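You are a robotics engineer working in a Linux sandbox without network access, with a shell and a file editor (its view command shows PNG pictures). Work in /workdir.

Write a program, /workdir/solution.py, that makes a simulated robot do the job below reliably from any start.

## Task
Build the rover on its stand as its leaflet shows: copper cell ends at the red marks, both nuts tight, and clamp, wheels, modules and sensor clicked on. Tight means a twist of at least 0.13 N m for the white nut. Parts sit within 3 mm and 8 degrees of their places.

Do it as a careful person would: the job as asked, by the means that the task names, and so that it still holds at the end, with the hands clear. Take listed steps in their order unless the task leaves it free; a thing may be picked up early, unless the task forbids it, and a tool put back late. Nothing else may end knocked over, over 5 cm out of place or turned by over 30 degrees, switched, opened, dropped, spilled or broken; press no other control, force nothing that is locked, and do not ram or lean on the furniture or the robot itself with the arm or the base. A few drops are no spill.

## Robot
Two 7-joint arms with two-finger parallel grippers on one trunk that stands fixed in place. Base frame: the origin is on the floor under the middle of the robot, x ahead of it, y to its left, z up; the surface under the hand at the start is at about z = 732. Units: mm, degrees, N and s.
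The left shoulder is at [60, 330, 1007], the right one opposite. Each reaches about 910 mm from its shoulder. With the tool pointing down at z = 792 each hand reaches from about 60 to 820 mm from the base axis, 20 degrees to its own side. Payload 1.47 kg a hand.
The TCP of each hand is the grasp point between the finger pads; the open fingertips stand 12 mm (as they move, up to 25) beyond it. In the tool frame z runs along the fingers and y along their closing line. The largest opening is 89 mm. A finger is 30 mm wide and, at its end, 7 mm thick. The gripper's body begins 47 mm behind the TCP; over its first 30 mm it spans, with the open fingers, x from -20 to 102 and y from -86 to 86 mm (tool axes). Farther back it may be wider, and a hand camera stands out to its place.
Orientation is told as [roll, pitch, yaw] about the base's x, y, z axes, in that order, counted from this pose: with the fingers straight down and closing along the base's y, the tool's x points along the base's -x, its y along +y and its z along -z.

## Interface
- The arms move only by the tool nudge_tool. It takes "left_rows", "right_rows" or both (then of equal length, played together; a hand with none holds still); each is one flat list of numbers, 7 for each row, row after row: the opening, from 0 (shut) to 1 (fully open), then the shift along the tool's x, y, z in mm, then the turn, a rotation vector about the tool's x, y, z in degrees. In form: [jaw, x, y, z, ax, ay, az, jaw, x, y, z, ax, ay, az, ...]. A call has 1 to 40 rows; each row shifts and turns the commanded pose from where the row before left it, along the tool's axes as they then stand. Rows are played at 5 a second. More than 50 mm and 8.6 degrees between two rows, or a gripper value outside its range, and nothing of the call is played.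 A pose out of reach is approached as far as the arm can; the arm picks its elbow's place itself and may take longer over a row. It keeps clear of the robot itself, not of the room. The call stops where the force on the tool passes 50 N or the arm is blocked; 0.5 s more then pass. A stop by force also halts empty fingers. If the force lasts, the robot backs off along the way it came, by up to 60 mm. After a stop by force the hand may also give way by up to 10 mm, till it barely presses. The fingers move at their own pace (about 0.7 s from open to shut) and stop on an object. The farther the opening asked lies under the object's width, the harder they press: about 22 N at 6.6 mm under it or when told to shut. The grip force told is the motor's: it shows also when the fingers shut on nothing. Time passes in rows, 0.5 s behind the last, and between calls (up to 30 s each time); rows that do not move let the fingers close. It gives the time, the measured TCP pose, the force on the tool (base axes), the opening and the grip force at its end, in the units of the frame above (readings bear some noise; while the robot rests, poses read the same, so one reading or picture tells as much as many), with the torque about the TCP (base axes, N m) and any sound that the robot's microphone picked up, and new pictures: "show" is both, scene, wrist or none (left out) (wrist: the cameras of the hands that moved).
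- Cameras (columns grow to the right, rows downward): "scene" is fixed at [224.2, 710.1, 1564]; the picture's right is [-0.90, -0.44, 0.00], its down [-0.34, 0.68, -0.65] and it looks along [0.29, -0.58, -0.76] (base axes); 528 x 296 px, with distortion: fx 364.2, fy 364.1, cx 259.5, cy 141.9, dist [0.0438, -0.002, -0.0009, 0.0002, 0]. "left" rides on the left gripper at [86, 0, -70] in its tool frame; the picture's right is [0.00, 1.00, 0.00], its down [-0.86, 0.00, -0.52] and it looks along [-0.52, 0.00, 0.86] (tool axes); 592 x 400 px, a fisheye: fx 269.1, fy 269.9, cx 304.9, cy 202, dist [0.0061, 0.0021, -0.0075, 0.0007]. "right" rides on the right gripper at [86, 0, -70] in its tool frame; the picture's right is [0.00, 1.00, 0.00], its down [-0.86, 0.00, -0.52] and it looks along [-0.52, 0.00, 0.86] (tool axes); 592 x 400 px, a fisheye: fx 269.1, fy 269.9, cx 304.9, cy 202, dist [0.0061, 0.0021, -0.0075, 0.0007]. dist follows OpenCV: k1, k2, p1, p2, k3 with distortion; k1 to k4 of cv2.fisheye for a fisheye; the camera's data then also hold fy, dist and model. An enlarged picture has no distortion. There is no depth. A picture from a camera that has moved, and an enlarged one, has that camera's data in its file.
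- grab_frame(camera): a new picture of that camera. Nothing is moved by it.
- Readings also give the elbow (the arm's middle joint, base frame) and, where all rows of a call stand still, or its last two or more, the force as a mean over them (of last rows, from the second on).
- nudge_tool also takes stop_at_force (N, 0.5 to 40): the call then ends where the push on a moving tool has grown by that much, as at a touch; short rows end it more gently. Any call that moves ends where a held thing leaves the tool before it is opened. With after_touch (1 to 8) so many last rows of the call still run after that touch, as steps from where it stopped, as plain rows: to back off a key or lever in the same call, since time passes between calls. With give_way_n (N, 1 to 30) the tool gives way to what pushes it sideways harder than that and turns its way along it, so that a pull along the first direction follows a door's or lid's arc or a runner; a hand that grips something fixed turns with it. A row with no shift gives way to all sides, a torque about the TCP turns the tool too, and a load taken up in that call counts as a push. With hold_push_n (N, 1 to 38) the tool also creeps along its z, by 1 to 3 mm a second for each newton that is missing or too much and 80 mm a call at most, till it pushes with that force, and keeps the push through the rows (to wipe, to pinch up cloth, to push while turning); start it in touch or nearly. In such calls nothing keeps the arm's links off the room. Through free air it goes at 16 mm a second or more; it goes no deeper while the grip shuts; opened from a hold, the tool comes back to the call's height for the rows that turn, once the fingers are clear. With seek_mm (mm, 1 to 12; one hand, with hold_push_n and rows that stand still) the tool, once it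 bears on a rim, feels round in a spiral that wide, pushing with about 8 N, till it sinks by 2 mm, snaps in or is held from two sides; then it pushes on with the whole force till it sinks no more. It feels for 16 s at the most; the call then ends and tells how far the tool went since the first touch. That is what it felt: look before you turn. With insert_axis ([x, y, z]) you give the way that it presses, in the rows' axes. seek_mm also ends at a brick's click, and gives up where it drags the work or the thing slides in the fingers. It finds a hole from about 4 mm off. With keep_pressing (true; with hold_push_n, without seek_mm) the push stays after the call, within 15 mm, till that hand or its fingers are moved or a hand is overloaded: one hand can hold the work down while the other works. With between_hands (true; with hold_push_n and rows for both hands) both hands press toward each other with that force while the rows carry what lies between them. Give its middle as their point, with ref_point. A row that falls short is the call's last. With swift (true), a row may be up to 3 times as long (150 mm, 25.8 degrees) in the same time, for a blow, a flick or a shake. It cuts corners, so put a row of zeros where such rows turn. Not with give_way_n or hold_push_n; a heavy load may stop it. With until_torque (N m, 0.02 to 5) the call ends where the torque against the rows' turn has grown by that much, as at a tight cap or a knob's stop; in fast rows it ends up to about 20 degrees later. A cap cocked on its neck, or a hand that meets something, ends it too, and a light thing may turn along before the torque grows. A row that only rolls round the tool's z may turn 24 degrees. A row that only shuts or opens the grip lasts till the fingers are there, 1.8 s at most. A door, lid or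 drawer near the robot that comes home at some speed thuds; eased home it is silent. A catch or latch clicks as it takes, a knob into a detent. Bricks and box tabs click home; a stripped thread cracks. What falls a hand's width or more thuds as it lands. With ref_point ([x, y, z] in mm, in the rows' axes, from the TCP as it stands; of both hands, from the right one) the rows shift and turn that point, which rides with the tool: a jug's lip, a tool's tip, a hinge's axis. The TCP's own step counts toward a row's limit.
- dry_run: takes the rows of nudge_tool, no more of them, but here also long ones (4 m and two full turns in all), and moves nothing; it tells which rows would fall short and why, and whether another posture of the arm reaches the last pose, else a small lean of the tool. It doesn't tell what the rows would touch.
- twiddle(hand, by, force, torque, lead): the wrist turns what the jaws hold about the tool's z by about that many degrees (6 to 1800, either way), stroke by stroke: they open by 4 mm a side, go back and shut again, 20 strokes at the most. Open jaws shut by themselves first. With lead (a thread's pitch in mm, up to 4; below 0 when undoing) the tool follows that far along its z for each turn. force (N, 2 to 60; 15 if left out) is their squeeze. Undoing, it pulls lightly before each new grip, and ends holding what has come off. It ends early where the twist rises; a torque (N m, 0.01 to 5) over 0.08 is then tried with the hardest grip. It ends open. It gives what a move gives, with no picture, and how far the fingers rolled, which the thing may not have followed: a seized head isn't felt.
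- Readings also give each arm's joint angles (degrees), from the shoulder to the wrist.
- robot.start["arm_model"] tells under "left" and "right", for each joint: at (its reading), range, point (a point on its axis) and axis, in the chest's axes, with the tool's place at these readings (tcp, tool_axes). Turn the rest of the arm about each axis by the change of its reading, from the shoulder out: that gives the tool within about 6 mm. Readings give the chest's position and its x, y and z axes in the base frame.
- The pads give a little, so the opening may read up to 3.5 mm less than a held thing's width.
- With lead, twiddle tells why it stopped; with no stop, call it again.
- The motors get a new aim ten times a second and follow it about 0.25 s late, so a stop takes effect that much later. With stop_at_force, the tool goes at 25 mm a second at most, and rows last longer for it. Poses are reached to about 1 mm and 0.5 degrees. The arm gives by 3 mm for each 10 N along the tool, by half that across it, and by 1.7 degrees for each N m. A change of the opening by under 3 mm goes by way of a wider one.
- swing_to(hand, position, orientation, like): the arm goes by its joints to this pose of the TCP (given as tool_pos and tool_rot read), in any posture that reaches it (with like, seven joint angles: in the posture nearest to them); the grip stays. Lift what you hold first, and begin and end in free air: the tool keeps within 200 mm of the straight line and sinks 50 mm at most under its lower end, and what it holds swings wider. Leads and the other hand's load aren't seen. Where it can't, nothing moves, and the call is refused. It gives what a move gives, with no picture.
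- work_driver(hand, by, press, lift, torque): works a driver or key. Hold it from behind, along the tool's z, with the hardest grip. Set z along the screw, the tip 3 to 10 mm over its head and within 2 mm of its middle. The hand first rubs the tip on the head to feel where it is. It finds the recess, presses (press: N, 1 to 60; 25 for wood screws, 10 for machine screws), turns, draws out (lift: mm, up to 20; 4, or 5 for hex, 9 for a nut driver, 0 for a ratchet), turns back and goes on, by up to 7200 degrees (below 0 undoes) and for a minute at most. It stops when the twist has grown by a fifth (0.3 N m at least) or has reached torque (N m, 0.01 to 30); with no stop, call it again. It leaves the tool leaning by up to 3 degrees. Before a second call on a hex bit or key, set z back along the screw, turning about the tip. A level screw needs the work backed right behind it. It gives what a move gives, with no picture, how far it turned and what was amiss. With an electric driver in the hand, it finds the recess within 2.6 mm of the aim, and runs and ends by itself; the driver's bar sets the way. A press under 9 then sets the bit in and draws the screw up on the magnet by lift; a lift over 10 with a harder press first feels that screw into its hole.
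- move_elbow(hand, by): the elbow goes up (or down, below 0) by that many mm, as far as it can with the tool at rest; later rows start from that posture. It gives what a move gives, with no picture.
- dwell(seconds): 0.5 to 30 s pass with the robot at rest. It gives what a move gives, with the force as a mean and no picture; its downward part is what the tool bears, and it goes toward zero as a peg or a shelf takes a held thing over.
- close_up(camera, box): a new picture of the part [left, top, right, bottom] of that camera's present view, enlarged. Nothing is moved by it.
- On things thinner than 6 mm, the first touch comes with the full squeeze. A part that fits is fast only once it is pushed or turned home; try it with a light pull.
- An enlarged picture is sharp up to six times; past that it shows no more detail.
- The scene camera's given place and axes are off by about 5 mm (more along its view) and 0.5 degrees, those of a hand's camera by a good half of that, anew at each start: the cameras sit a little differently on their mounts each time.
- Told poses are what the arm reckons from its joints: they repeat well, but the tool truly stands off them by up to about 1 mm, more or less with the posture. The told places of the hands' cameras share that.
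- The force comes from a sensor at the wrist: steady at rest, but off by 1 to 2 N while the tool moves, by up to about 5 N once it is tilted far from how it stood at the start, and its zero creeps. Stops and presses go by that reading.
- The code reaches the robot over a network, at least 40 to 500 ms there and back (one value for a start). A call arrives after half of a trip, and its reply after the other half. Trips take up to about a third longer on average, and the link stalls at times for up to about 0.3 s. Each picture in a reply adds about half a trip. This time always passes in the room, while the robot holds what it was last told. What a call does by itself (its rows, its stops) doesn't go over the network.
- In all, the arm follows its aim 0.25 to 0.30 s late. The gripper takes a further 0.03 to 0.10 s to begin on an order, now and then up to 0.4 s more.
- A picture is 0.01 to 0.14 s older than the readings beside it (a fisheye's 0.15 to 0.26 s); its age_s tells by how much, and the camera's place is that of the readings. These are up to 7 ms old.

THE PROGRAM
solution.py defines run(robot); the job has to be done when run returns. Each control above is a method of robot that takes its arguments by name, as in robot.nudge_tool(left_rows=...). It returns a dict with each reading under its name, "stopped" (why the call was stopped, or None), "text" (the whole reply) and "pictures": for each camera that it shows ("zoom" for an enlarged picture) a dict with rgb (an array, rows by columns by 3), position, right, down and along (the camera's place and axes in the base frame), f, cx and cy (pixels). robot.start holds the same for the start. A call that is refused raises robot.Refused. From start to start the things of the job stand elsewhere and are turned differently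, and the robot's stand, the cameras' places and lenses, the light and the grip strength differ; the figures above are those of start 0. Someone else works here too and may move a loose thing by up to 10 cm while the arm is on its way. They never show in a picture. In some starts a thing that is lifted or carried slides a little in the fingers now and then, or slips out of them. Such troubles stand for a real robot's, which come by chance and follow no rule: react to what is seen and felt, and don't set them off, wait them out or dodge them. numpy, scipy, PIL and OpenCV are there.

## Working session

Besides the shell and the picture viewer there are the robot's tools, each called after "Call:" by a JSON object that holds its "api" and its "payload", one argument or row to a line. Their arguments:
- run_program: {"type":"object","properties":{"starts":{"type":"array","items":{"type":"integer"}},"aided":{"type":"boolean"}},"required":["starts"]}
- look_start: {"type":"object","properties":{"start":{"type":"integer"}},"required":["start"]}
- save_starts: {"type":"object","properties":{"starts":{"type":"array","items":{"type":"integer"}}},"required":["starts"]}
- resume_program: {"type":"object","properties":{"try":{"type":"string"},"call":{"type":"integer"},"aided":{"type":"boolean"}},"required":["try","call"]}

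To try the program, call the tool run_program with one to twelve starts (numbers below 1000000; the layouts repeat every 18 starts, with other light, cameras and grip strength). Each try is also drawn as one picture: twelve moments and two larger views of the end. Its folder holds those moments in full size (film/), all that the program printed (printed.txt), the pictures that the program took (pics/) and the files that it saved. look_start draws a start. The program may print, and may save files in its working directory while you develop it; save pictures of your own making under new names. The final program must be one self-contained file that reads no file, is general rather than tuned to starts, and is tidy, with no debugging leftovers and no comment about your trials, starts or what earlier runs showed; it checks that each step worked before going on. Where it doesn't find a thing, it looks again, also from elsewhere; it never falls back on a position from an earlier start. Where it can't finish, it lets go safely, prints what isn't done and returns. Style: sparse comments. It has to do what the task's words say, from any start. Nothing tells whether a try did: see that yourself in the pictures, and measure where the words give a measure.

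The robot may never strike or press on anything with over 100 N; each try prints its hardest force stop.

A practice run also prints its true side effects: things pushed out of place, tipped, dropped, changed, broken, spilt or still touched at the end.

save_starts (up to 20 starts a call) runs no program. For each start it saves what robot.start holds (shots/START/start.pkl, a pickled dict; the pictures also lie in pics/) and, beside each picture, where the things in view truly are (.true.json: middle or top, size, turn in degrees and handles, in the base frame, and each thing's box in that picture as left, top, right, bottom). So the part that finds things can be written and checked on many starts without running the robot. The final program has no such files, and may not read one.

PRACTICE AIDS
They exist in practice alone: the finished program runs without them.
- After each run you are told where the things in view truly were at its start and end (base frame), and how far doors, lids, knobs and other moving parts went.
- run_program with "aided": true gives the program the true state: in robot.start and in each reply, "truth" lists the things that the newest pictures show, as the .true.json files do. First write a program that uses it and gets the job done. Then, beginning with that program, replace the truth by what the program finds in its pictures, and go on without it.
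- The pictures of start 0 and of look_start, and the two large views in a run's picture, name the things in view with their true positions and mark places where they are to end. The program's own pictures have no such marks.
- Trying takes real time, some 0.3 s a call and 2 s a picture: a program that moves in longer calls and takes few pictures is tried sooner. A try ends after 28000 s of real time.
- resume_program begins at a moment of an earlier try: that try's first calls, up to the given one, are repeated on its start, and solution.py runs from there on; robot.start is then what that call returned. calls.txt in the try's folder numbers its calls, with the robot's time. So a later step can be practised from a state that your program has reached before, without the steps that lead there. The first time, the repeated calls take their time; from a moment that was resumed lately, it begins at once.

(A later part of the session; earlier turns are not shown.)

```bash
cd /workdir; cat src/d_parts.py src/h_eyes.py
```

```text
# ---------------------------------------------------------------- the kit

TABLE_HEIGHT, STAND = 732.0, 26.0
STUDS, THREAD = (-27.0, 76.0), 5.5
SOCKETS = (-29.2, 3.3, 67.6)
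SLOTS = (-26.25, -8.75, 8.75, 26.25)


def chassis_shape():
    """The chassis on its stand. Origin in the middle of the plate's top, x to the front."""
    shape = Shape().box(both(89.7), both(44.7), (-4, 0), ORANGE)
    shape.box(both(96.4), both(30), (-STAND, -1.2), TABLE, edges=False)
    shape.box((7, 45), both(51.5), (-STAND, -1.2), TABLE, edges=False)
    for side in (-1, 1):
        shape.pocket(-51, side * 33, (64.7, 18.7), 2.5, 0, 6, 1, ORANGE)
    shape.pocket(25, 0, (75, 59), 2.5, 0, 4, 1, ORANGE)
    shape.box((-57.9, -44.1), both(7.75), (0, 22), ORANGE).box((-54, -48), both(3), (22, 30.5), ORANGE)
    for x in STUDS:
        shape.box((x - 3.9, x + 3.9), both(14.8), (0, 24), ORANGE).rod(2, (x, 0, 29.2), 2.5, 10.4, STEEL)
    return shape


def motor_shape():
    shape = Shape().box((-32, 8.2), both(11.05), (0, 18), YELLOW, fillet=1.8)
    shape.rod(0, (18.4, 0, 9), 9, 21.4, STEEL).rod(0, (30.55, 0, 9), 8.45, 2.9, DARK)
    return shape.rod(2, (-20, 0, 20.5), 5, 6, WHITE).rod(2, (-20, 0, 28.3), 3, 9.6, WHITE)


def wheel_shape():
    return Shape().rod(2, (0, 0, 8), 27.93, 16, DARK).rod(2, (0, 0, 8), 19.93, 16.02, PALE)


def clamp_shape():
    shape = Shape().box(both(7.9), both(41.9), both(4.35), DARK)
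    return shape.outline(both(3.2), both(3.2), 4.35).outline(both(3.2), both(3.2), -4.35)


def holder_shape():
    shape = Shape().box(both(35.4), both(26), (0, 2.7), DARK, edges=False)
    for side in (-1, 1):
        shape.box(both(36.85), (side * 25.9, side * 28.87), (0.1, 14.3), DARK)
    for x in np.arange(-2, 3) * 17.5:
        shape.box((x - 0.45, x + 0.45), both(25.9), (2.7 * (abs(x) < 30), 11), DARK)
    return shape


def cell_shape():
    shape = Shape().rod(1, (0, -8.1, 0), 7.08, 33.7, TEAL).rod(1, (0, 16.2, 0), 7.08, 14.9, COPPER)
    return shape.rod(1, (0, 24.3, 0), 2.5, 1.3, STEEL)


def deck_shape():
    shape = Shape().box(both(76.93), both(27.92), (0, 3), PURPLE)
    for x in STUDS:
        shape.ring(2, (x - 37, 0, 3), 2.95)
    for x in SOCKETS:
        shape.pocket(x, 0, (9.15, 26.55), 2.5, 3, 10.5, 1.05, DARK)
    return shape


def nut_shape():
    return Shape().rod(2, (0, 0, 8.95), 10.5, 10.1, WHITE).rod(2, (0, 0, 2), 6.3, 4, WHITE).ring(2, (0, 0, 14), 2.75)


def plug():
    return Shape().box(both(4.4), both(13), (0, 6.3), DARK)


def module_shape(tint, top, height):
    return plug().box(both(9.4), both(17.9), (6.2, 9.4), tint).box(both(top[0]), both(top[1]), (9.4, height), DARK)


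def sensor_shape():
    shape = plug().box((-5.3, -2.6), both(21.9), (6.2, 28), BLUE)
    return shape.rod(0, (1.85, -12.5, 17.85), 8, 8.9, STEEL).rod(0, (1.85, 12.5, 17.85), 8, 8.9, STEEL)


def stable_ups(corners):
    """The directions that can point up while a body with its weight at the origin lies still."""
    ups, a = [], np.radians(np.arange(0, 360, 15))
    for up in (Z, -Z, X, -X, Y, -Y, *-ConvexHull(corners).equations[:, :3]):
        height = -(corners @ up).min()
        foot = corners[corners @ up < 0.7 - height] @ onto(up, Z).T
        support = (foot[:, :2] @ [np.cos(a), np.sin(a)]).max(0).min()
        if support > 0.11 * height and all(up @ other < 0.985 for other in ups):
            ups.append(up)
    return np.array(ups)


class Kind:
    """A sort of part.

    pinches: ways to hold it, each a closing axis, a width, and the middle and half size of the faces at the pads;
    spin: the axis about which it is round; flips: the axes about which half a turn leaves it the same;
    rest: how high above the table it may lie; tips: the last angle of a quarter turn that it makes by its own weight;
    slack: how far from its seat a picture may show it when it is in place."""

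    def __init__(self, name, shape, count, pinches, spin=None, flips=(), rest=0.0, tips=0.0, slack=2.8):
        self.name, self.shape, self.count = name, shape, count
        self.spin, self.rest, self.tips, self.slack = spin, rest, tips, slack
        self.pinches = [(axis, width, np.array(middle, float), np.array(half, float))
                        for axis, width, middle, half in pinches]
        self.corners = shape.corners()
        self.middle = np.mean(shape.extent(), axis=0)
        self.radius = np.linalg.norm(self.corners - self.middle, axis=1).max()
        self.points = surface(shape.bounds(), 6.0)
        turns = [axis * 180 for axis in flips] if spin is None else [spin * by for by in range(15, 360, 15)]
        self.twins = [np.eye(4)] + [frame(axes=turn(vector)) for vector in turns]
        self.ups, self.faces = stable_ups(self.corners - shape.centroid()), []
        for up in self.ups:
            if all((apply(twin, up) @ axes[2]) < 0.985 for twin in self.twins for axes in self.faces):
                self.faces.append(onto(up, Z))

    def resting(self, axes, spot):
        """The pose with these axes that has the part's middle over a spot and its lowest point on it."""
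        position = spot - axes @ self.middle
        position[2] = spot[2] - (self.corners @ axes[2]).min()
        return frame(position, axes)

    def level(self, axes):
        """The nearest axes with which the part lies still on a table."""
        ups = self.ups
        if self.spin is not None:
            along = ups @ self.spin[:, None]
            ups = unit(along * self.spin + np.sqrt(1 - np.minimum(along ** 2, 1)) * unit(axes[2] * (1 - self.spin)))
        return onto(axes @ ups[(ups @ axes[2]).argmax()], Z) @ axes

    def settled(self, pose, floor):
        return self.upright(self.resting(self.level(pose[:3, :3]), np.r_[apply(pose, self.middle)[:2], floor]))

    def released(self, now, up):
        """The direction that points up when the part is let go, so that it comes to lie with another one up."""
        return unit(up + unit(np.round(now)) * np.tan(np.radians(self.tips)))

    def tilt(self, up, other):
        """The angle between two of the part's directions, up to its symmetry."""
        return min(angle(apply(twin, up), other) for twin in self.twins)

    def lies_at(self, pose, seat):
        if self.spin is None:
            swing = min(apart(pose @ twin, seat)[1] for twin in self.twins)
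        else:
            swing = angle(pose[:3, :3] @ self.spin, seat[:3, :3] @ self.spin)
        return swing < 5 and np.linalg.norm(apply(pose, self.middle) - apply(seat, self.middle)) < self.slack

    def upright(self, pose):
        """The same pose, spun about the part's own axis to a standard angle if it is round."""
        if self.spin is None or abs(pose[2, :3] @ self.spin) > 0.7:
            return pose
        mark, up = np.roll(self.spin, 1), pose[2, :3]
        return pose @ frame(axes=turn(self.spin * np.degrees(np.arctan2(up @ np.cross(self.spin, mark), up @ mark))))


CHASSIS = chassis_shape()
MODULE_PINCHES = [(Y, 36, (0, 0, 8), (9, 0, 1.5)), (X, 19, (0, 0, 8), (0, 15, 1.5))]
DECK = Kind("deck", deck_shape(), 1, rest=8,
            pinches=[(X, 14.1, (3.3, 0, 8), (0, 15, 2.7)), (Y, 56, (3, 0, 1.5), (15, 0, 1.5))])
WHEEL = Kind("wheel", wheel_shape(), 2, spin=Z, pinches=[(X, 55.9, (0, 0, 8), (0, 2, 8))])
MOTOR = Kind("motor", motor_shape(), 2, tips=15,
             pinches=[(X, 64, (0, 0, 9), (0, 7, 7)), (Y, 22, (-4, 0, 9), (10, 0, 8)), (Z, 18, (4, 0, 9), (8, 9, 0))])
HOLDER = Kind("holder", holder_shape(), 1, flips=(Z,),
              pinches=[(Y, 58, (0, 0, 7), (15, 0, 7)), (X, 73, (0, 0, 6), (0, 15, 5))])
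CELL = Kind("cell", cell_shape(), 4, spin=Y, rest=3, slack=3.8,
            pinches=[(Y, 50, (0, 0, 0), (5, 0, 5)), (X, 14.2, (0, 0, 0), (0, 15, 2))])
DRIVER = Kind("driver", module_shape(RED, (6.93, 7.95), 20.3), 1, flips=(Z,), pinches=MODULE_PINCHES)
CONTROLLER = Kind("controller", module_shape(GREEN, (4.9, 14.9), 13.95), 1, flips=(Z,), pinches=MODULE_PINCHES)
NUT = Kind("nut", nut_shape(), 2, spin=Z, pinches=[(Y, 21, (0, 0, 9), (2, 0, 5))])
SENSOR = Kind("sensor", sensor_shape(), 1,
              pinches=[(Y, 44, (-4, 0, 17), (1.5, 0, 10)), (Y, 42.5, (2, 0, 17.85), (4, 0, 1)),
                       (X, 11.7, (0.5, 0, 18), (0, 15, 7))])
CLAMP = Kind("clamp", clamp_shape(), 1, flips=(X, Y, Z),
             pinches=[(X, 16, (0, 0, 0), (0, 42, 4.5)), (Y, 84, (0, 0, 0), (8, 0, 4.5)), (Z, 9, (0, 0, 0), (8, 42, 0))])
KINDS = [DECK, WHEEL, MOTOR, HOLDER, CELL, DRIVER, CONTROLLER, NUT, SENSOR, CLAMP]


class Part:
    """pose is in the base frame while the part is loose; fitted is its pose on the chassis once it is in place."""

    def __init__(self, kind, pose):
        self.kind, self.pose, self.fitted, self.view = kind, pose, None, None

    @property
    def bottom(self):
        return apply(self.pose, self.kind.corners)[:, 2].min()

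    @property
    def middle(self):
        return apply(self.pose, self.kind.middle)

    @property
    def propped(self):
        return angle(self.pose[2, :3], self.kind.level(self.pose[:3, :3])[2]) > 15


class Job:
    """A part's seat on the chassis or on an earlier part, and the grips that can bring it there.

    grips: fingertip place and camera heading in the base's frame, width, leans and a handicap.
    way: the direction in which the part goes on; depth: how far it travels from first touch to its seat;
    drop: how far above its seat it is let go."""

    def __init__(self, name, kind, seat, grips, depth, base=None, way=-Z, clicks=False, drop=0.0):
        self.name, self.kind, self.seat, self.depth, self.base = name, kind, seat, depth, base
        self.way, self.clicks, self.drop, self.part = way, clicks, drop, None
        self.grips = []
        rolls = (0, -15, 15, -30, 30) if kind is WHEEL else (0,)
        for tip, yaw, width, leans, handicap in grips:
            for side, lean, roll in itertools.product((0, 180), leans, rolls):
                axes, rise = hand_axes(yaw + side, lean), 15 * np.sin(np.radians(abs(lean)))
                tool = frame(np.array(tip) + Z * rise - axes[:, 2] * tip_depth(width), axes)
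                grip = frame(axes=turn(Z * roll)) @ inverse(seat) @ tool
                self.grips.append((grip, width, handicap + abs(lean) / 20 + abs(roll) / 30))


def leaflet():
    """The jobs in the leaflet's order."""
    level, leaning, motors, wheels = (0,), (0, -12, 12), [], []
    for side, name in ((1, "left"), (-1, "right")):
        outward = turn(X * -90 * side)
        motors.append(Job(name + " motor", MOTOR, frame((-51, side * 24, 11), outward),
                          [((-48, side * 33, 9), 0, 18, leaning, 0), ((-51, side * 33, 8.5), 90, 64, level, 1)], 6))
        wheels.append(Job(name + " wheel", WHEEL, frame((-71, side * 47.5, 11), outward),
                          [((-71, side * 62, 4), 90, 55.9, level, 0)], 10, way=-side * Y, clicks=True))
    clamp = Job("clamp", CLAMP, frame((-51, 0, 26.5)), [((-51, 12, 24), 90, 16, level, 0)], 9, clicks=True)
    holder = Job("holder", HOLDER, frame((25, 0, 0)), [((25, 0, 6.5), 0, 58, leaning, 0)], 4)
    cells = [Job(f"cell {k + 1}", CELL, frame((x, 0, 11)), [((x, 0, 12.5), 0, 50, level, 0)], 10.6, holder, drop=3.1)
             for k, x in enumerate(SLOTS)]
    deck = Job("deck", DECK, frame((37, 0, 24)),
               [((40.3, 0, 28.3), 90, 14.1, leaning, 0), ((40, 0, 22), 0, 56, leaning, 1)], 11)
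    nuts = [Job(name + " nut", NUT, frame((x, 0, 27)), [((x, 0, 35.7), yaw, 21, level, 0) for yaw in (0, 90)], 8)
            for name, x in zip(("rear", "front"), STUDS)]
    plugged = [(DRIVER, (0, 0, 7.7), 36), (CONTROLLER, (0, 0, 7.7), 36), (SENSOR, (-1, 0, 14), 44)]
    modules = [Job(kind.name, kind, frame((x, 0, 4.2)), [(x * X + tip, 0, width, leaning, 0)], 6.5, deck, clicks=True)
               for (kind, tip, width), x in zip(plugged, SOCKETS)]
    return [*motors, clamp, *wheels, holder, *cells, deck, *nuts, *modules]


# ---------------------------------------------------------------- finding things

def fit_chassis(view, pose, rough):
    if rough:
        pose = Fit(CHASSIS, pose, [view], freedoms(x=4, y=4, c=0.7, z=4, a=1, b=1)).pose
    return Fit(CHASSIS, pose, [view], freedoms(view.camera[:3, :3], x=0.7, y=0.7, z=3 if rough else 1, a=1, b=1, c=1))


def face_chassis(view, guess):
    """The level pose near a guess in which the chassis fits a view best, either way round."""
    starts = [guess @ frame(axes=turn(Z * (flip + by))) for flip in (0, 180) for by in range(-6, 7, 2)]
    pose = best_fit(fit_chassis(view, start, True) for start in starts).pose
    return frame(np.r_[pose[:2, 3], guess[2, 3]], turn(Z * heading(pose[:3, 0])))


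def weights(fit):
    """What scales a twist from a fit's pose to standard deviations, with the arm's own error."""
    spread = np.linalg.inv(fit.information + 1e-6 * np.eye(6)) + np.diag([0.09] * 3 + [0.004] * 3)
    return np.linalg.cholesky(np.linalg.inv(spread)).T


def calibrate(hand, views, pose, felt):
    """Finds how the camera sits on the hand, and where the chassis is by this arm's reckoning.

    felt is a point on the chassis's top."""
    for modes in ((True,), (True, False), (True, False), (False,)):
        fits = [best_fit(fit_chassis(view, pose, rough) for rough in modes) for view in views]
        seen = [(view.told, inverse(view.camera) @ fit.pose, weights(fit))
                for view, fit in zip(views, fits) if fit.quality > 0.42]
        if len(seen) < 3:
            raise Trouble(f"the {hand.name} camera did not make out the chassis")

        def misfit(x):
            mount, chassis = frame(x[:3], turn(x[3:6])), moved(pose, x[6:])
            sights = [weight @ twist_between(chassis, told @ mount @ found) for told, found, weight in seen]
            touch, tilt = apply(inverse(chassis), felt)[2:], np.degrees(chassis[:2, 2])
            return np.concatenate([*sights, x[:6] / (3, 3, 5, 0.4, 0.4, 0.4), touch / 0.15, tilt / 0.12])

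        x = least_squares(misfit, np.zeros(12), loss="soft_l1").x
        hand.mount, pose = frame(x[:3], turn(x[3:6])), moved(pose, x[6:])
        for view in views:
            view.camera = view.told @ hand.mount
    hand.chassis = pose


def balance_on_mat(hand, view, chassis):
    a = np.radians(np.arange(0, 360, 2))
    radii = np.array([120, 130, 140, 150])
    ring = apply(chassis, points_from(np.outer(radii, np.cos(a)), np.outer(radii - 45, np.sin(a)), -STAND))
    colours = view.sample(ring)[view.shows(ring)]
    light, a, b = chroma(colours)
    colours = colours[(light > 0.6 * np.percentile(light, 70)) & (np.hypot(a, b) < 0.4)]
    if len(colours) > 40:
        cast = np.median(colours / colours[:, 1:2], 0) / MAT_COLOUR
        hand.balance = np.float32(hand.balance * cast / cast[1])


def headings(kind, axes):
    """The turns about the vertical that have to be tried to match a part lying with these axes."""
    if kind.spin is not None and abs(axes[2] @ kind.spin) > 0.9:
        return np.zeros(1)
    full = 180 if any(np.trace(twin[:3, :3] @ turn(axes[2] * 180)) > 2.5 for twin in kind.twins) else 360
    return np.arange(0, full, np.clip(380 / kind.radius, 5, 15))


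def spot_kind(plan, kind, floor, count, allowed):
    """The best few places of a kind of part, lying as it comes, in a plan; with their scores."""
    poses = [kind.resting(turn(Z * yaw), np.r_[plan.centre[:2], floor]) for yaw in headings(kind, np.eye(3))]
    scores, which = plan.match(kind.shape, poses)
    scores, found = scores * allowed, []
    for _ in range(count):
        at = np.unravel_index(scores.argmax(), scores.shape)
        found.append((float(scores[at]), shifted(poses[which[at]], plan.points[at] - plan.centre)))
        local = apply(inverse(found[-1][1]), plan.points + (0, 0, apply(found[-1][1], kind.middle)[2] - plan.centre[2]))
        lo, hi = kind.shape.extent()
        scores[((local > lo - 6) & (local < hi + 6)).all(-1)] = 0
    return found


def colour_match(kind, pose, view, radius, others, turns=(0,)):
    """For each turn, the best score of a part's colours near a pose in one view, and the pose there."""
    middle = apply(pose, kind.middle)
    step = max(0.8, kind.radius / 24, view.pixel_size(middle[None]))
    plan = Plan([view], middle, 1.3 * kind.radius + radius + 8, step, others)
    near, found = np.linalg.norm(plan.points - middle, axis=-1) <= radius, []
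    for by in turns:
        start = turned(pose, Z * by, middle)
        scores = plan.match(kind.shape, [start])[0] * near
        at = np.unravel_index(scores.argmax(), scores.shape)
        found.append((float(scores[at]), shifted(start, plan.points[at] - middle)))
    return found


def without_spin(kind, pose, freedom):
    if kind.spin is not None:
        axis = pose[:3, :3] @ kind.spin
        freedom[:, 3:] -= np.outer(freedom[:, 3:] @ axis, axis)
    return freedom


def loose_freedoms(kind, pose, view, lateral, depth, yaw, tilt):
    """Freedoms of a lying part: across the line of sight and in yaw first, then along that line and in tilt."""
    sight = unit(apply(pose, kind.middle) - view.eye)
    right = unit(np.cross(sight, view.camera[:3, 1]))
    across = freedoms(np.column_stack([right, np.cross(sight, right), sight]), x=lateral, y=lateral, z=depth)
    turns = without_spin(kind, pose, freedoms(c=yaw, a=tilt, b=tilt))
    return np.vstack([across[:2], turns[:1], across[2:], turns[1:]])


def fit_near(kind, pose, view, others):
    return Fit(kind.shape, pose, [view], loose_freedoms(kind, pose, view, 1.2, 4, 90 / kind.radius + 1, 3), others)


def likely_headings(kind, pose, view, radius, others):
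    """Poses near this one, turned about the vertical, whose colours match best; with their scores."""
    found = colour_match(kind, pose, view, radius, others, headings(kind, pose[:3, :3]))
    scores = np.array([score for score, _ in found])
    peak = (scores >= np.roll(scores, 1)) & (scores >= np.roll(scores, -1)) & (scores >= 0.8 * scores.max())
    return [found[k] for k in np.argsort(-scores) if peak[k]][:3]


def fit_loose(kind, pose, view, others):
    """A lying part's colour score and fit in a close view. Turns and tilts are tried, as it may lie on something."""
    found = likely_headings(kind, pose, view, 11, others)
    best = best_fit(fit_near(kind, start, view, others) for _, start in found)
    if best.quality < 0.55 or kind is DECK:
        start, middle = best.pose, apply(best.pose, kind.middle)
        for axis, by in itertools.product((start[:3, k] for k in range(3) if abs(start[2, k]) < 0.7), (-14, -7, 7, 14)):
            if abs(by) * np.abs(np.cross(apply(start, kind.corners) - middle, axis)[:, 2]).max() < 650:
                best = best_fit([best, fit_near(kind, turned(start, axis * by, middle), view, others)])
    return found[0][0], best_fit([best, fit_near(kind, best.pose, view, others)])


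def laid_flat(kind, fit, view, others, floor):
    """The fit again with the part flat on the table, if the picture bears that out."""
    pose, middle = fit.pose, apply(fit.pose, kind.middle)
    axes = kind.level(pose[:3, :3])
    flat = kind.resting(axes, np.r_[middle[:2], floor])
    rise = apply(flat, kind.middle)[2] - middle[2]
    if abs(rise) > 2.8 or apart(flat, pose)[1] > 4:
        return fit
    flat = shifted(flat, (view.eye - middle) * (1, 1, 0) * rise / (view.eye - middle)[2])
    free = freedoms(x=1, y=1, z=0.12, a=0.15, b=0.15, c=1 if len(headings(kind, axes)) > 1 else 1e-3)
    again = Fit(kind.shape, flat, [view], free, others, search=False)
    return again if again.quality > fit.quality - 0.06 else fit


class Locator:
    """Finds how a part lies near a spot, on any face or propped on things that reach up to top."""

    def __init__(self, kind, spot, views, others, floor, top):
        self.kind, self.views, self.others, self.floor = kind, views, others, floor
        self.lifts, step = np.arange(0, max(top - floor, 0) + 1, 2.0), max(0.9, kind.radius / 18)
        across = np.arange(-24, 25, 2.0)
        points = lattice(across + spot[0], across + spot[1], np.arange(floor + 4, top + kind.radius, 2))
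        plans = [Plan([view], spot, kind.radius + 60, 1.5) for view in views]
        self.centre = points[sum(plan.read(plan.traces(kind, others), points) for plan in plans).argmax()]
        self.plans = [Plan([view], self.centre, 1.75 * kind.radius + 14, step, others) for view in views]
        for plan in self.plans:
            plan.tints *= 1 - 0.7 * plan.explained(others)
        self.across = np.arange(-9, 10) * step

    def placed(self, axes):
        """The best pose with these axes by its colours, after its score."""
        kind = self.kind
        low = kind.resting(axes, np.r_[self.centre[:2], self.floor])
        lifts = self.lifts[np.argsort(np.abs(apply(low, kind.middle)[2] + self.lifts - self.centre[2]))[:9]]
        pose, shifts = shifted(low, Z * lifts[0]), lattice(self.across, self.across, lifts - lifts[0])
        middle, scores = apply(pose, kind.middle), 1
        for plan in self.plans:
            shown = plan.flatten(middle + shifts) - plan.flatten(middle) + plan.centre
            scores *= plan.read(next(plan.scores(kind.shape, [pose])), shown)
        return scores.max() ** (1 / len(self.plans)), shifted(pose, shifts[scores.argmax()])

    def best(self, orientations, count):
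        """The best few poses that differ from each other."""
        found = []
        for score, pose in sorted(map(self.placed, orientations), key=lambda pair: -pair[0]):
            swings = (apart(pose @ twin, other)[1] for _, other in found for twin in self.kind.twins)
            if len(found) < count and all(swing > 24 for swing in swings):
                found.append((score, pose))
        return found

    def climb(self, score, pose):
        for by in (14, 9, 6, 4):
            for axis in np.vstack([np.eye(3), -np.eye(3)]):
                score, pose = max((score, pose), self.placed(turn(axis * by) @ pose[:3, :3]), key=lambda pair: pair[0])
        return score, pose

    def refine(self, pose, *stages):
        """The fit after some stages, each a search over three freedoms with its reach."""
        kind = self.kind
        for names, reach in stages:
            spread = {name: reach if name in names else 0.6 for name in names + "xyzabc"}
            spread.update({name: spread[name] * (60 / kind.radius + 1) for name in "abc"})
            fit = Fit(kind.shape, pose, self.views, without_spin(kind, pose, freedoms(**spread)), self.others)
            pose = fit.pose
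        return fit

    def polish(self, fit):
        for names in ("xyz", "zab", "xyc", "xyz", "abc"):
            fit = best_fit([fit, self.refine(fit.pose, (names, 2.2), ("xyz", 0.6))])
        return fit

    def buried(self, pose):
        """Whether the part would cut deep into the table or something else."""
        points, inside = apply(pose, self.kind.points), False
        for shape, other in self.others:
            local = apply(inverse(other), points)
            for lo, hi, tint in shape.boxes:
                inside |= ((local > lo) & (local < hi)).all(1) & (tint != TABLE)
        return np.mean(inside) > 0.12 or apply(pose, self.kind.corners)[:, 2].min() < self.floor - 4

    def starts(self):
        """Batches of scored poses, from the likeliest on; each says whether the part is propped."""
        kind = self.kind
        lying = [pair for face in kind.faces
                 for pair in self.best([turn(Z * yaw) @ face for yaw in headings(kind, face)], 3)]
        yield lying, False
        anyhow = self.best(Rotation.random(600 // min(len(kind.twins), 4), 0).as_matrix(), 30)
        yield [self.climb(*pair) for pair in sorted(lying, key=lambda pair: -pair[0])[:3] + anyhow[:5]], True
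        yield anyhow[5:], True

    def fit(self):
        found, least = [], 0.4
        for starts, propped in self.starts():
            least = max(least, 0.75 * max((score for score, _ in starts), default=0))
            stages = (("xyz", 1.5), ("abc", 0.8)) if propped else (("xyc", 1.2), ("xyc", 0.7))
            fits = sorted(((score, self.refine(pose, *stages)) for score, pose in starts if score > least),
                          key=lambda pair: -pair[1].quality)
            fits = [(score, self.polish(fit) if k < 3 else fit) for k, (score, fit) in enumerate(fits)]
            found += [(score * (1 - 0.1 * propped), fit) for score, fit in fits if not self.buried(fit.pose)]
            best = max(found, key=lambda pair: pair[0] * pair[1].evidence)[1] if found else None
            if best and best.quality > 0.55 and (propped or len(self.lifts) == 1):
                break
        return best if best and best.quality > 0.47 else None


def spokes_out(pose, view, expected):
    """A wheel's pose, turned round if its spokes show on the other face; where no face shows, as expected."""
    over = pose @ frame((0, 0, 16), turn(X * 180))
    sight = unit(apply(inverse(pose), view.eye) - WHEEL.middle)[2]
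    if abs(sight) < 0.2:
        return pose if pose[:3, 2] @ expected[:3, 2] > 0 else over
    a, radii = np.radians(np.arange(0, 360, 3)), np.arange(9, 15.1, 0.5)
    rings = apply(pose, points_from(np.outer(radii, np.cos(a)), np.outer(radii, np.sin(a)), 16.0 * (sight > 0)))
    light = ndimage.uniform_filter1d(view.sample(rings).mean(2), 3, axis=0)
    spoked = np.percentile(np.abs(light - np.roll(light, 4, axis=1)), 60) > 0.06 * np.median(light)
    return pose if spoked == (sight > 0) else over


def redness(view, points):
    light, a, _ = chroma(view.sample(points))
    return np.mean(ramp(light, 0.25, 0.45) * ramp(a, 0.15, 0.35))
```

```bash
cd /workdir; cat src/k_work.py src/l_build.py
```

```text
# ---------------------------------------------------------------- handling parts

class Handler(Bench):
    """Takes, carries and fits parts."""

    def hover(self, part, tool, width):
        top = apply(part.pose, part.kind.corners)[:, 2].max()
        tips = apply(tool, [(x, 0, tip_depth(width)) for x in both(15)])[:, 2].min()
        return max(38.0, top - tips + 14)

    def pick(self, job, part, grasp):
        hand, kind, others = self.hand, part.kind, self.neighbours(part)
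        tool = grasp.pose @ grasp.grip
        rise, back = self.hover(part, tool, grasp.width), (Z - tool[:3, 1] * tool[2, 1]) / (1 - tool[2, 1] ** 2)
        hand.opening = grasp.opening
        self.travel(shifted(tool, back * rise))
        view = hand.look(box_points(kind.shape, grasp.pose, 7))
        part.pose = self.confirm(part, grasp.pose, view, others)
        tool = part.pose @ grasp.grip
        aim = hand.command(view, tool)
        hand.move(shifted(aim, back * (rise - 8)))
        if hand.move(*(shifted(aim, back * z) for z in (4, 2, 0)), stop_at_force=5)["stopped"]:
            raise Trouble(f"the fingers met something beside the {kind.name}")
        offset = (inverse(tool) @ hand.pose)[:3, 3] * (1, 0, 1)
        hand.set_opening(max(grasp.width - 10, 0))
        if not grasp.width - 4.5 < hand.gap < grasp.width + 2.5:
            hand.set_opening(grasp.opening)
            raise Trouble(f"the fingers did not close on the {kind.name}")
        self.held, self.grip, self.width = part, grasp.grip @ frame(offset), grasp.width
        if not self.on_stud(job, part):
            out = self.way_out(part, tool)
            hand.move(shifted(aim, 2 * Z), shifted(aim, out + 4 * Z), shifted(aim, out + rise * Z), step=15)
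            self.check_hold()

    def way_out(self, part, tool):
        """The level shift that brings a part on the table out from under the rover."""
        roof, around, points = Obstacles(self.room, self.assembly()), self.obstacles(part), part.kind.points
        if part.bottom > self.floor + 12 or roof.gaps(part.pose, points, roof.tight)[0] > -12:
            return np.zeros(3)
        beside = Obstacles(self.room, [(other.kind.shape, other.pose) for other in self.loose() if other is not part])
        shifts = np.array([turn(Z * yaw)[0] * length for length in range(3, 60, 3) for yaw in range(0, 360, 15)])
        poses, further = (np.array([shifted(part.pose, shift + unit(shift) * more + 4 * Z) for shift in shifts])
                          for more in (0, 3))
        cost = (np.linalg.norm(shifts, axis=1)
                + 200 * (roof.gaps(poses, points, roof.tight)[0] < -12)
                + 60 * (beside.gaps(further, points, beside.tight)[0] < 0)
                + np.minimum(5 * around.cost(further @ inverse(part.pose) @ tool, self.width), 80))
        return (further[cost.argmin()] - part.pose)[:3, 3] * (1, 1, 0)

    def confirm(self, part, pose, view, others):
        """The pose of an inspected part as it shows from the hand that is about to take it."""
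        kind = part.kind
        if view.hides(apply(pose, kind.points), others).mean() > 0.7:
            return pose
        if colour_match(kind, pose, view, 4, others)[0][0] < 0.3:
            raise Lost(part, "has gone")
        fit = fit_near(kind, pose, view, others)
        if fit.quality < 0.42:
            raise Trouble(f"the {kind.name} has shifted")
        free = loose_freedoms(kind, fit.pose, view, 1, 3, 1, 2)
        fit = Fit(kind.shape, fit.pose, [view, part.view], free, others, search=False)
        return laid_flat(kind, fit, view, others, self.floor).pose

    def check_hold(self):
        part = self.held
        part.pose = self.hand.pose @ inverse(self.grip)
        if self.hand.gap < max(self.width - 5, 3):
            self.held = None
            raise Lost(part, "slipped out of the fingers")

    def carry(self, goal):
        try:
            self.travel(goal)
        finally:
            self.check_hold()

    def sight_held(self, view):
        """Corrects the grip from a picture of the held part."""
        kind, best = self.held.kind, None
        pivot = shifted(view.tool, view.tool[:3, 2] * (tip_depth(self.width) - 3))
        pose = view.tool @ inverse(self.grip)
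        for slide, spread in ((0, dict(x=0.5, z=0.6, b=2.5)), (2, dict(x=0.6, z=2.5, b=6))):
            free = without_spin(kind, pose, freedoms(view.tool[:3, :3], **spread, y=0.5, a=0.7, c=0.7))
            free[:, :3] += np.radians(np.cross(free[:, 3:], (pose - pivot)[:3, 3]))
            fit = Fit(kind.shape, shifted(pose, slide * view.tool[:3, 2]), [view], free, self.assembly())
            if best is None or fit.quality > best.quality + 0.06:
                best = fit
        if best.quality < 0.33:
            raise Trouble(f"the {kind.name} sits askew in the fingers")
        self.grip = inverse(best.pose) @ view.tool
        return best.pose

    def withdraw(self, opening, rise):
        hand = self.hand
        hand.set_opening(min(opening, OPEN))
        hand.reach(shifted(hand.aim, 5 * Z), shifted(hand.aim, rise * Z), step=12)

    def put_down(self, goal, sighted=True):
        hand, part, kind = self.hand, self.held, self.held.kind
        self.carry(shifted(clear_of_table(goal @ self.grip, self.width, self.floor), 25 * Z))
        view = hand.look(box_points(kind.shape, part.pose, 6))
        if sighted:
            self.sight_held(view)
        part.pose = kind.resting(goal[:3, :3], np.r_[apply(goal, kind.middle)[:2], self.floor])
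        aim = hand.command(view, clear_of_table(part.pose @ self.grip, self.width, self.floor))
        rise = self.hover(part, aim, self.width)
        hand.move(shifted(aim, 14 * Z))
        hand.move(*(shifted(aim, z * Z) for z in (3, 2, 1, 0, -0.6)), stop_at_force=3)
        self.check_hold()
        may_topple = part.bottom > self.floor + 2 or not sighted or kind not in (MOTOR, WHEEL)
        part.pose, self.held = kind.settled(part.pose, self.floor), None
        self.withdraw(self.width + 10, rise)
        if may_topple and not self.identify(part):
            raise Lost(part, "did not stay where it was laid")

    def shove(self, part):
        """Pushes a part that cannot be taken into the open, if there is a way; it then has to be found again."""
        push = Planner(self, part, self.hands).shoving()
        if push:
            hand, start, end = push
            self.use(hand)
            hand.opening = 0
            self.travel(shifted(start, Z * self.hover(part, start, 0)))
            if not hand.move(start, step=5, stop_at_force=4)["stopped"]:
                hand.move(end, step=4, stop_at_force=5)
                part.pose = shifted(part.pose, (hand.pose - start)[:3, 3] * (0.7, 0.7, 0))
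            raise Lost(part, "had to be pushed clear")

    def base_fit(self, job, view):
        """The job's seat as a view shows it."""
        base = job.base and job.base.part
        shape, pose = (base.kind.shape, self.chassis @ base.fitted) if base else (CHASSIS, self.chassis)
        fit = Fit(shape, pose, [view], freedoms(x=0.7, y=0.7, c=0.5, z=0.15), self.assembly(base)[1:])
        if fit.quality < 0.35:
            wide = Fit(shape, pose, [view], freedoms(x=4, y=4, c=2.5, z=0.5, a=0.5, b=0.5), self.assembly(base)[1:])
            fit = wide if wide.quality > 0.5 else fit
        if fit.quality > 0.5:
            level = shifted(fit.pose, Z * (pose - fit.pose)[2, 3])
            if base:
                base.fitted = inverse(self.chassis) @ level
            else:
                self.play = inverse(self.hand.chassis) @ level
        return (fit.pose if fit.quality > 0.35 else pose) @ job.seat

    def line_up(self, view, goal, way):
        hand = self.hand
        hand.move(hand.command(view, goal), step=4)
        for _ in range(2):
            error = twist_between(hand.pose, goal)
            if np.linalg.norm(np.cross(error[:3], way)) < 0.5:
                break
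            hand.move(moved(hand.aim, 0.7 * error))

    def bring_to_seat(self, job, way):
        """Lines the held part up just short of its seat, and gives the tool's pose at the end of its way."""
        hand, kind, seat, planned = self.hand, job.kind, self.seat_of(job), self.grip
        self.carry(shifted(seat @ self.grip, -way * (job.depth + STANDOFF)))
        view = hand.look([*box_points(kind.shape, self.held.pose, 3), *box_points(kind.shape, seat, 25)])
        view.covers.append((kind.shape, self.sight_held(view)))
        shift, swing = apart(planned, self.grip)
        if shift > 5 or swing > 8:
            raise Trouble(f"the {kind.name} has slid in the fingers")
        goal = shifted(self.base_fit(job, view) @ self.grip, -job.drop * way)
        self.line_up(view, shifted(goal, -way * (job.depth - job.drop + 3)), way)
        return goal

    def push_home(self, job, goal, way):
        """Whether the held part went on as far as it should."""
        hand, snaps = self.hand, self.link.snaps

        def short():
            self.check_hold()
            return (goal - hand.pose)[:3, 3] @ way

        allowed = THREAD + 1.3 if job.kind is NUT else 1.2
        hand.move(shifted(hand.aim, way * (short() + 0.7 * (not job.drop))), step=1.3, stop_at_force=5)
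        if self.link.snaps == snaps and short() > allowed:
            hand.press(way, 9, seek_mm=3)
        if job.clicks:
            return self.click(way, snaps)
        if not job.drop and job.kind is not NUT:
            hand.press(way, 8)
        return short() < allowed + 0.3

    def click(self, way, snaps):
        for force in (8, 16, 25):
            self.hand.press(way, force)
            if self.link.snaps > snaps:
                return True
        return False

    def insert(self, job):
        """Puts the held part on its seat, and gives that seat as it was last seen."""
        way = self.chassis[:3, :3] @ job.way
        for _ in range(3):
            goal = self.bring_to_seat(job, way)
            if self.push_home(job, goal, way):
                return goal @ inverse(self.grip)
            self.hand.reach(shifted(goal, -way * (job.depth - job.drop + STANDOFF)), step=4)
        raise Trouble(f"the {job.name} did not go on")

    def on_stud(self, job, part):
        """Whether the part is a nut on the job's stud. Its thread may have caught, so it must not be lifted."""
        offset = apply(inverse(self.seat_of(job)), part.pose[:3, 3])
        upright = part.kind is job.kind is NUT and part.pose[2, 2] > 0.98
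        return upright and np.hypot(*offset[:2]) < 2.5 and -2 < offset[2] < THREAD + 2

    def attach(self, job):
        hand, part = self.hand, self.held
        seat = frame(np.r_[part.middle[:2], self.seat_of(job)[2, 3]]) if self.on_stud(job, part) else self.insert(job)
        part.pose, self.held = hand.pose @ inverse(self.grip), None
        firm = job.kind is not NUT or self.tighten(seat)
        self.withdraw(max(self.width + 5, hand.opening), 45)
        if not firm:
            raise Trouble(f"the {job.name} did not come tight")
        if not job.clicks and not self.sight_seated(job, part):
            if not self.identify(part):
                raise Lost(part, "did not stay on its seat")
            if not job.kind.lies_at(part.pose, self.seat_of(job)):
                raise Trouble(f"the {job.name} sits askew")

    def tighten(self, seat):
        """Whether the nut in the fingers could be turned until it was tight.

        Between turns the fingertips go as low on the nut as the deck's sockets allow."""
        hand, low = self.hand, seat[:3, 3] + Z * (9.3 + tip_depth(self.width))
        for _ in range(12):
            lead = 0.8 if hand.pose[2, 3] > low[2] + 2 else 0.2
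            stopped = self.link.call("twiddle", hand=hand.name, by=360, force=15, torque=0.2, lead=lead)["stopped"]
            hand.aim, hand.opening = hand.pose, hand.gap
            if "torque" in (stopped or ""):
                return True
            if hand.gap < self.width + 4:
                hand.set_opening(self.width + 11)
                low = low - 0.4 * Z
            hand.move(frame(low, hand.aim[:3, :3]), step=2, stop_at_force=5)
        return False

    def sight_seated(self, job, part):
        """Whether a picture shows the part on its seat; its pose becomes what the picture shows."""
        kind = job.kind
        view = self.hand.look(box_points(kind.shape, self.seat_of(job), 25))
        view.covers.append((kind.shape, self.seat_of(job)))
        seat = self.base_fit(job, view)
        view.covers.pop()
        axes = np.column_stack([np.cross(job.way, X), X, -job.way])
        free = without_spin(kind, seat, freedoms(self.chassis[:3, :3] @ axes, z=2, a=2.5, b=2.5, x=0.4, y=0.4, c=0.7))
        fit = Fit(kind.shape, seat, [view], free, self.assembly())
        part.pose, part.view = fit.pose, view
        return fit.quality > 0.35 and kind.lies_at(fit.pose, seat)


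# ---------------------------------------------------------------- the job

def spacing(part, kind, pose):
    """The level distance from a part to another kind of part at a pose."""
    ours, theirs = (apply(T, sort.points[::3])[:, :2] for sort, T in ((part.kind, part.pose), (kind, pose)))
    return np.linalg.norm(ours[:, None] - theirs, axis=-1).min()


class Builder(Handler):
    def aside(self, part, hands):
        planner = Planner(self, part, hands)
        ups = sorted(part.kind.ups, key=lambda up: part.kind.tilt(up, part.pose[2, :3]))
        return next(filter(None, (planner.moving(part.pose, up) for up in ups)), None)

    def route(self, job, part, hands):
        return Planner(self, part, hands).route(job, part.pose)

    def choose(self, job):
        """The next part to take for a job, a way to plan its grasp, and that grasp. It may be one that is in the way.

        A part that has fallen onto the rover goes first."""
        parts = [part for part in self.loose(job.kind) if np.isfinite(Planner(self, part).seat_costs(job).min())]
        found = [(part, grasp) for part in parts for grasp in [self.route(job, part, self.hands)] if grasp]
        if found:
            part, grasp = min(found, key=lambda pair: pair[1].cost - 20 * (pair[0].bottom > self.floor + STAND - 5))
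            return part, partial(self.route, job), grasp
        if parts and parts[0].propped:
            self.shove(parts[0])
        places = [part.pose for part in parts] or [self.seat_of(job)]
        gaps = {other: min(spacing(other, job.kind, pose) + 99 * (pose is other.pose) for pose in places)
                for other in self.loose()}
        for other in sorted(gaps, key=gaps.get):
            grasp = gaps[other] < 70 and self.aside(other, self.hands)
            if grasp:
                return other, self.aside, grasp
        if parts:
            self.shove(parts[0])
            raise Lost(parts[0], "cannot be taken as it seems to lie")
        if gaps and min(gaps.values()) < 30:
            self.shove(min(gaps, key=gaps.get))
        raise Trouble(f"the seat of the {job.name} is blocked")

    def take(self, job):
        """Picks up the part that a job needs moved next."""
        part, plan, grasp = self.choose(job)
        self.use(grasp.hand)
        for other in self.loose():
            if other is not part and other.view is None and spacing(other, part.kind, part.pose) < 30:
                with suppress(Trouble):
                    self.inspect(other, split_yaw(self.hand.aim)[0])
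        for _ in range(3):
            self.use(grasp.hand)
            yaw = split_yaw(grasp.pose @ grasp.grip)[0] + 40 * grasp.hand.side
            if not self.inspect(part, yaw) and not self.identify(part):
                raise Lost(part, "is not where it was")
            grasp = plan(part, [self.hand]) or plan(part, self.hands)
            if grasp is None:
                break
            if grasp.hand is self.hand:
                self.pick(job, part, grasp)
                return grasp
        raise Trouble(f"the {part.kind.name} cannot be taken where it lies")

    def read_mark(self, job):
        """Turns a cell's seat so that its copper end comes to the red mark."""
        seat = self.seat_of(job)
        self.use_nearer_hand(seat[:3, 3])
        self.look_from_above(seat[:3, 3], 175, heading(self.chassis[:3, 0]) + 180 * (self.hand.side > 0))
        view = self.hand.look(box_points(CELL.shape, seat, 35))
        seat = self.base_fit(job, view)
        marks = np.array([[(x, y, z - job.seat[2, 3]) for x in np.linspace(-3, 3, 7)]
                          for y, z in ((27.4, 14.3), (16, 2.7))])
        ahead, behind = (redness(view, apply(seat, marks * (1, side, 1))) for side in (1, -1))
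        if abs(ahead - behind) < 0.2:
            raise Trouble(f"the red mark for {job.name} was not made out")
        if behind > ahead:
            job.seat = job.seat @ frame(axes=turn(Z * 180))

    def fit_part(self, job):
        if not self.loose(job.kind):
            self.look_for(job.kind)
        if not self.loose(job.kind):
            raise Trouble(f"no {job.kind.name} was found")
        if job.kind is CELL:
            self.read_mark(job)
        part = self.fallen_home(job) or self.put_on(job)
        job.part, part.fitted = part, inverse(self.chassis) @ self.seat_of(job)

    def fallen_home(self, job):
        """A part that already lies on a seat where it needs no push or turn."""
        if not job.clicks and job.kind is not NUT:
            return next((part for part in self.loose(job.kind) if job.kind.lies_at(part.pose, self.seat_of(job))), None)

    def put_on(self, job):
        for _ in range(7):
            grasp, part = self.take(job), self.held
            if grasp.goal is None or self.on_stud(job, part):
                self.attach(job)
                return part
            self.put_down(grasp.goal)
        raise Trouble(f"the {job.kind.name} would not lie as needed")

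    def lay_aside(self):
        part = self.held
        planner, grasp = Planner(self, part), Grasp(0, self.hand, part.pose, self.grip, self.width, OPEN)
        found = planner.laying(grasp, *planner.places(part.kind.level(part.pose[:3, :3])[2], part.middle), 1)
        if not found:
            raise Trouble(f"there is no room to lay the {part.kind.name} down")
        self.put_down(found[0].goal, sighted=False)

    def stand_clear(self):
        """After trouble: lifts the hand and lays down what it holds."""
        hand = self.hand
        hand.aim = hand.pose
        hand.play([STILL] * 2)
        if self.held:
            self.check_hold()
        hand.move(shifted(hand.aim, Z * np.clip(TABLE_HEIGHT + 110 - hand.aim[2, 3], 0, 50)), step=12)
        if hand.contorted:
            self.park()
        if self.held:
            self.check_hold()
            self.lay_aside()

    def persist(self, name, step, tries):
        """Carries out a step; after trouble it stands clear, looks for what was lost and tries again."""
        trouble = None
        for _ in range(tries):
            try:
                if trouble:
                    self.stand_clear()
                while self.lost:
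                    part = self.lost.pop()
                    self.look_for(part.kind, part.middle)
                return step()
            except Exception as new:
                trouble = new
                print(f"{name}: {trouble}")
                self.hand.setbacks.append(self.hand.goal)
                if isinstance(trouble, Lost):
                    self.parts.remove(trouble.part)
                    self.lost.append(trouble.part)
                    self.ruled_out = []
        raise trouble

    def retire(self):
        """Lays down what is held and takes the hand away."""
        for _ in range(3):
            with suppress(Exception):
                self.stand_clear()
                return self.park()


def run(robot):
    builder, jobs = Builder(robot), leaflet()
    try:
        builder.persist("survey", builder.survey, 4)
        for job in jobs:
            builder.persist(job.name, partial(builder.fit_part, job), 12)
        print("The rover is built.")
    except Exception as trouble:
        print(f"Stopped, as {trouble}. Not done:", ", ".join(job.name for job in jobs if job.part is None))
    finally:
        builder.retire()
```

```bash
cd /workdir; cat dev/lg.sh; dev/lg.sh 021 77 "===== cell 1" "===== deck" 200 | head -150
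```

```text
#!/bin/bash
# lg.sh run start from to [width]
f=/workdir/runs/$(printf %03d $1)_start$2/log.txt
sed -n "/$3/,/$4/p" $f | grep -v "^chest\|joints allow\|^left_\|^right_\|^$" | sed -e 's/stopped in row [0-9]* *: */STOP /; s/  */ /g' | cut -c1-${5:-170}sed: can't read /workdir/runs/017_start77/log.txt: No such file or directory
```

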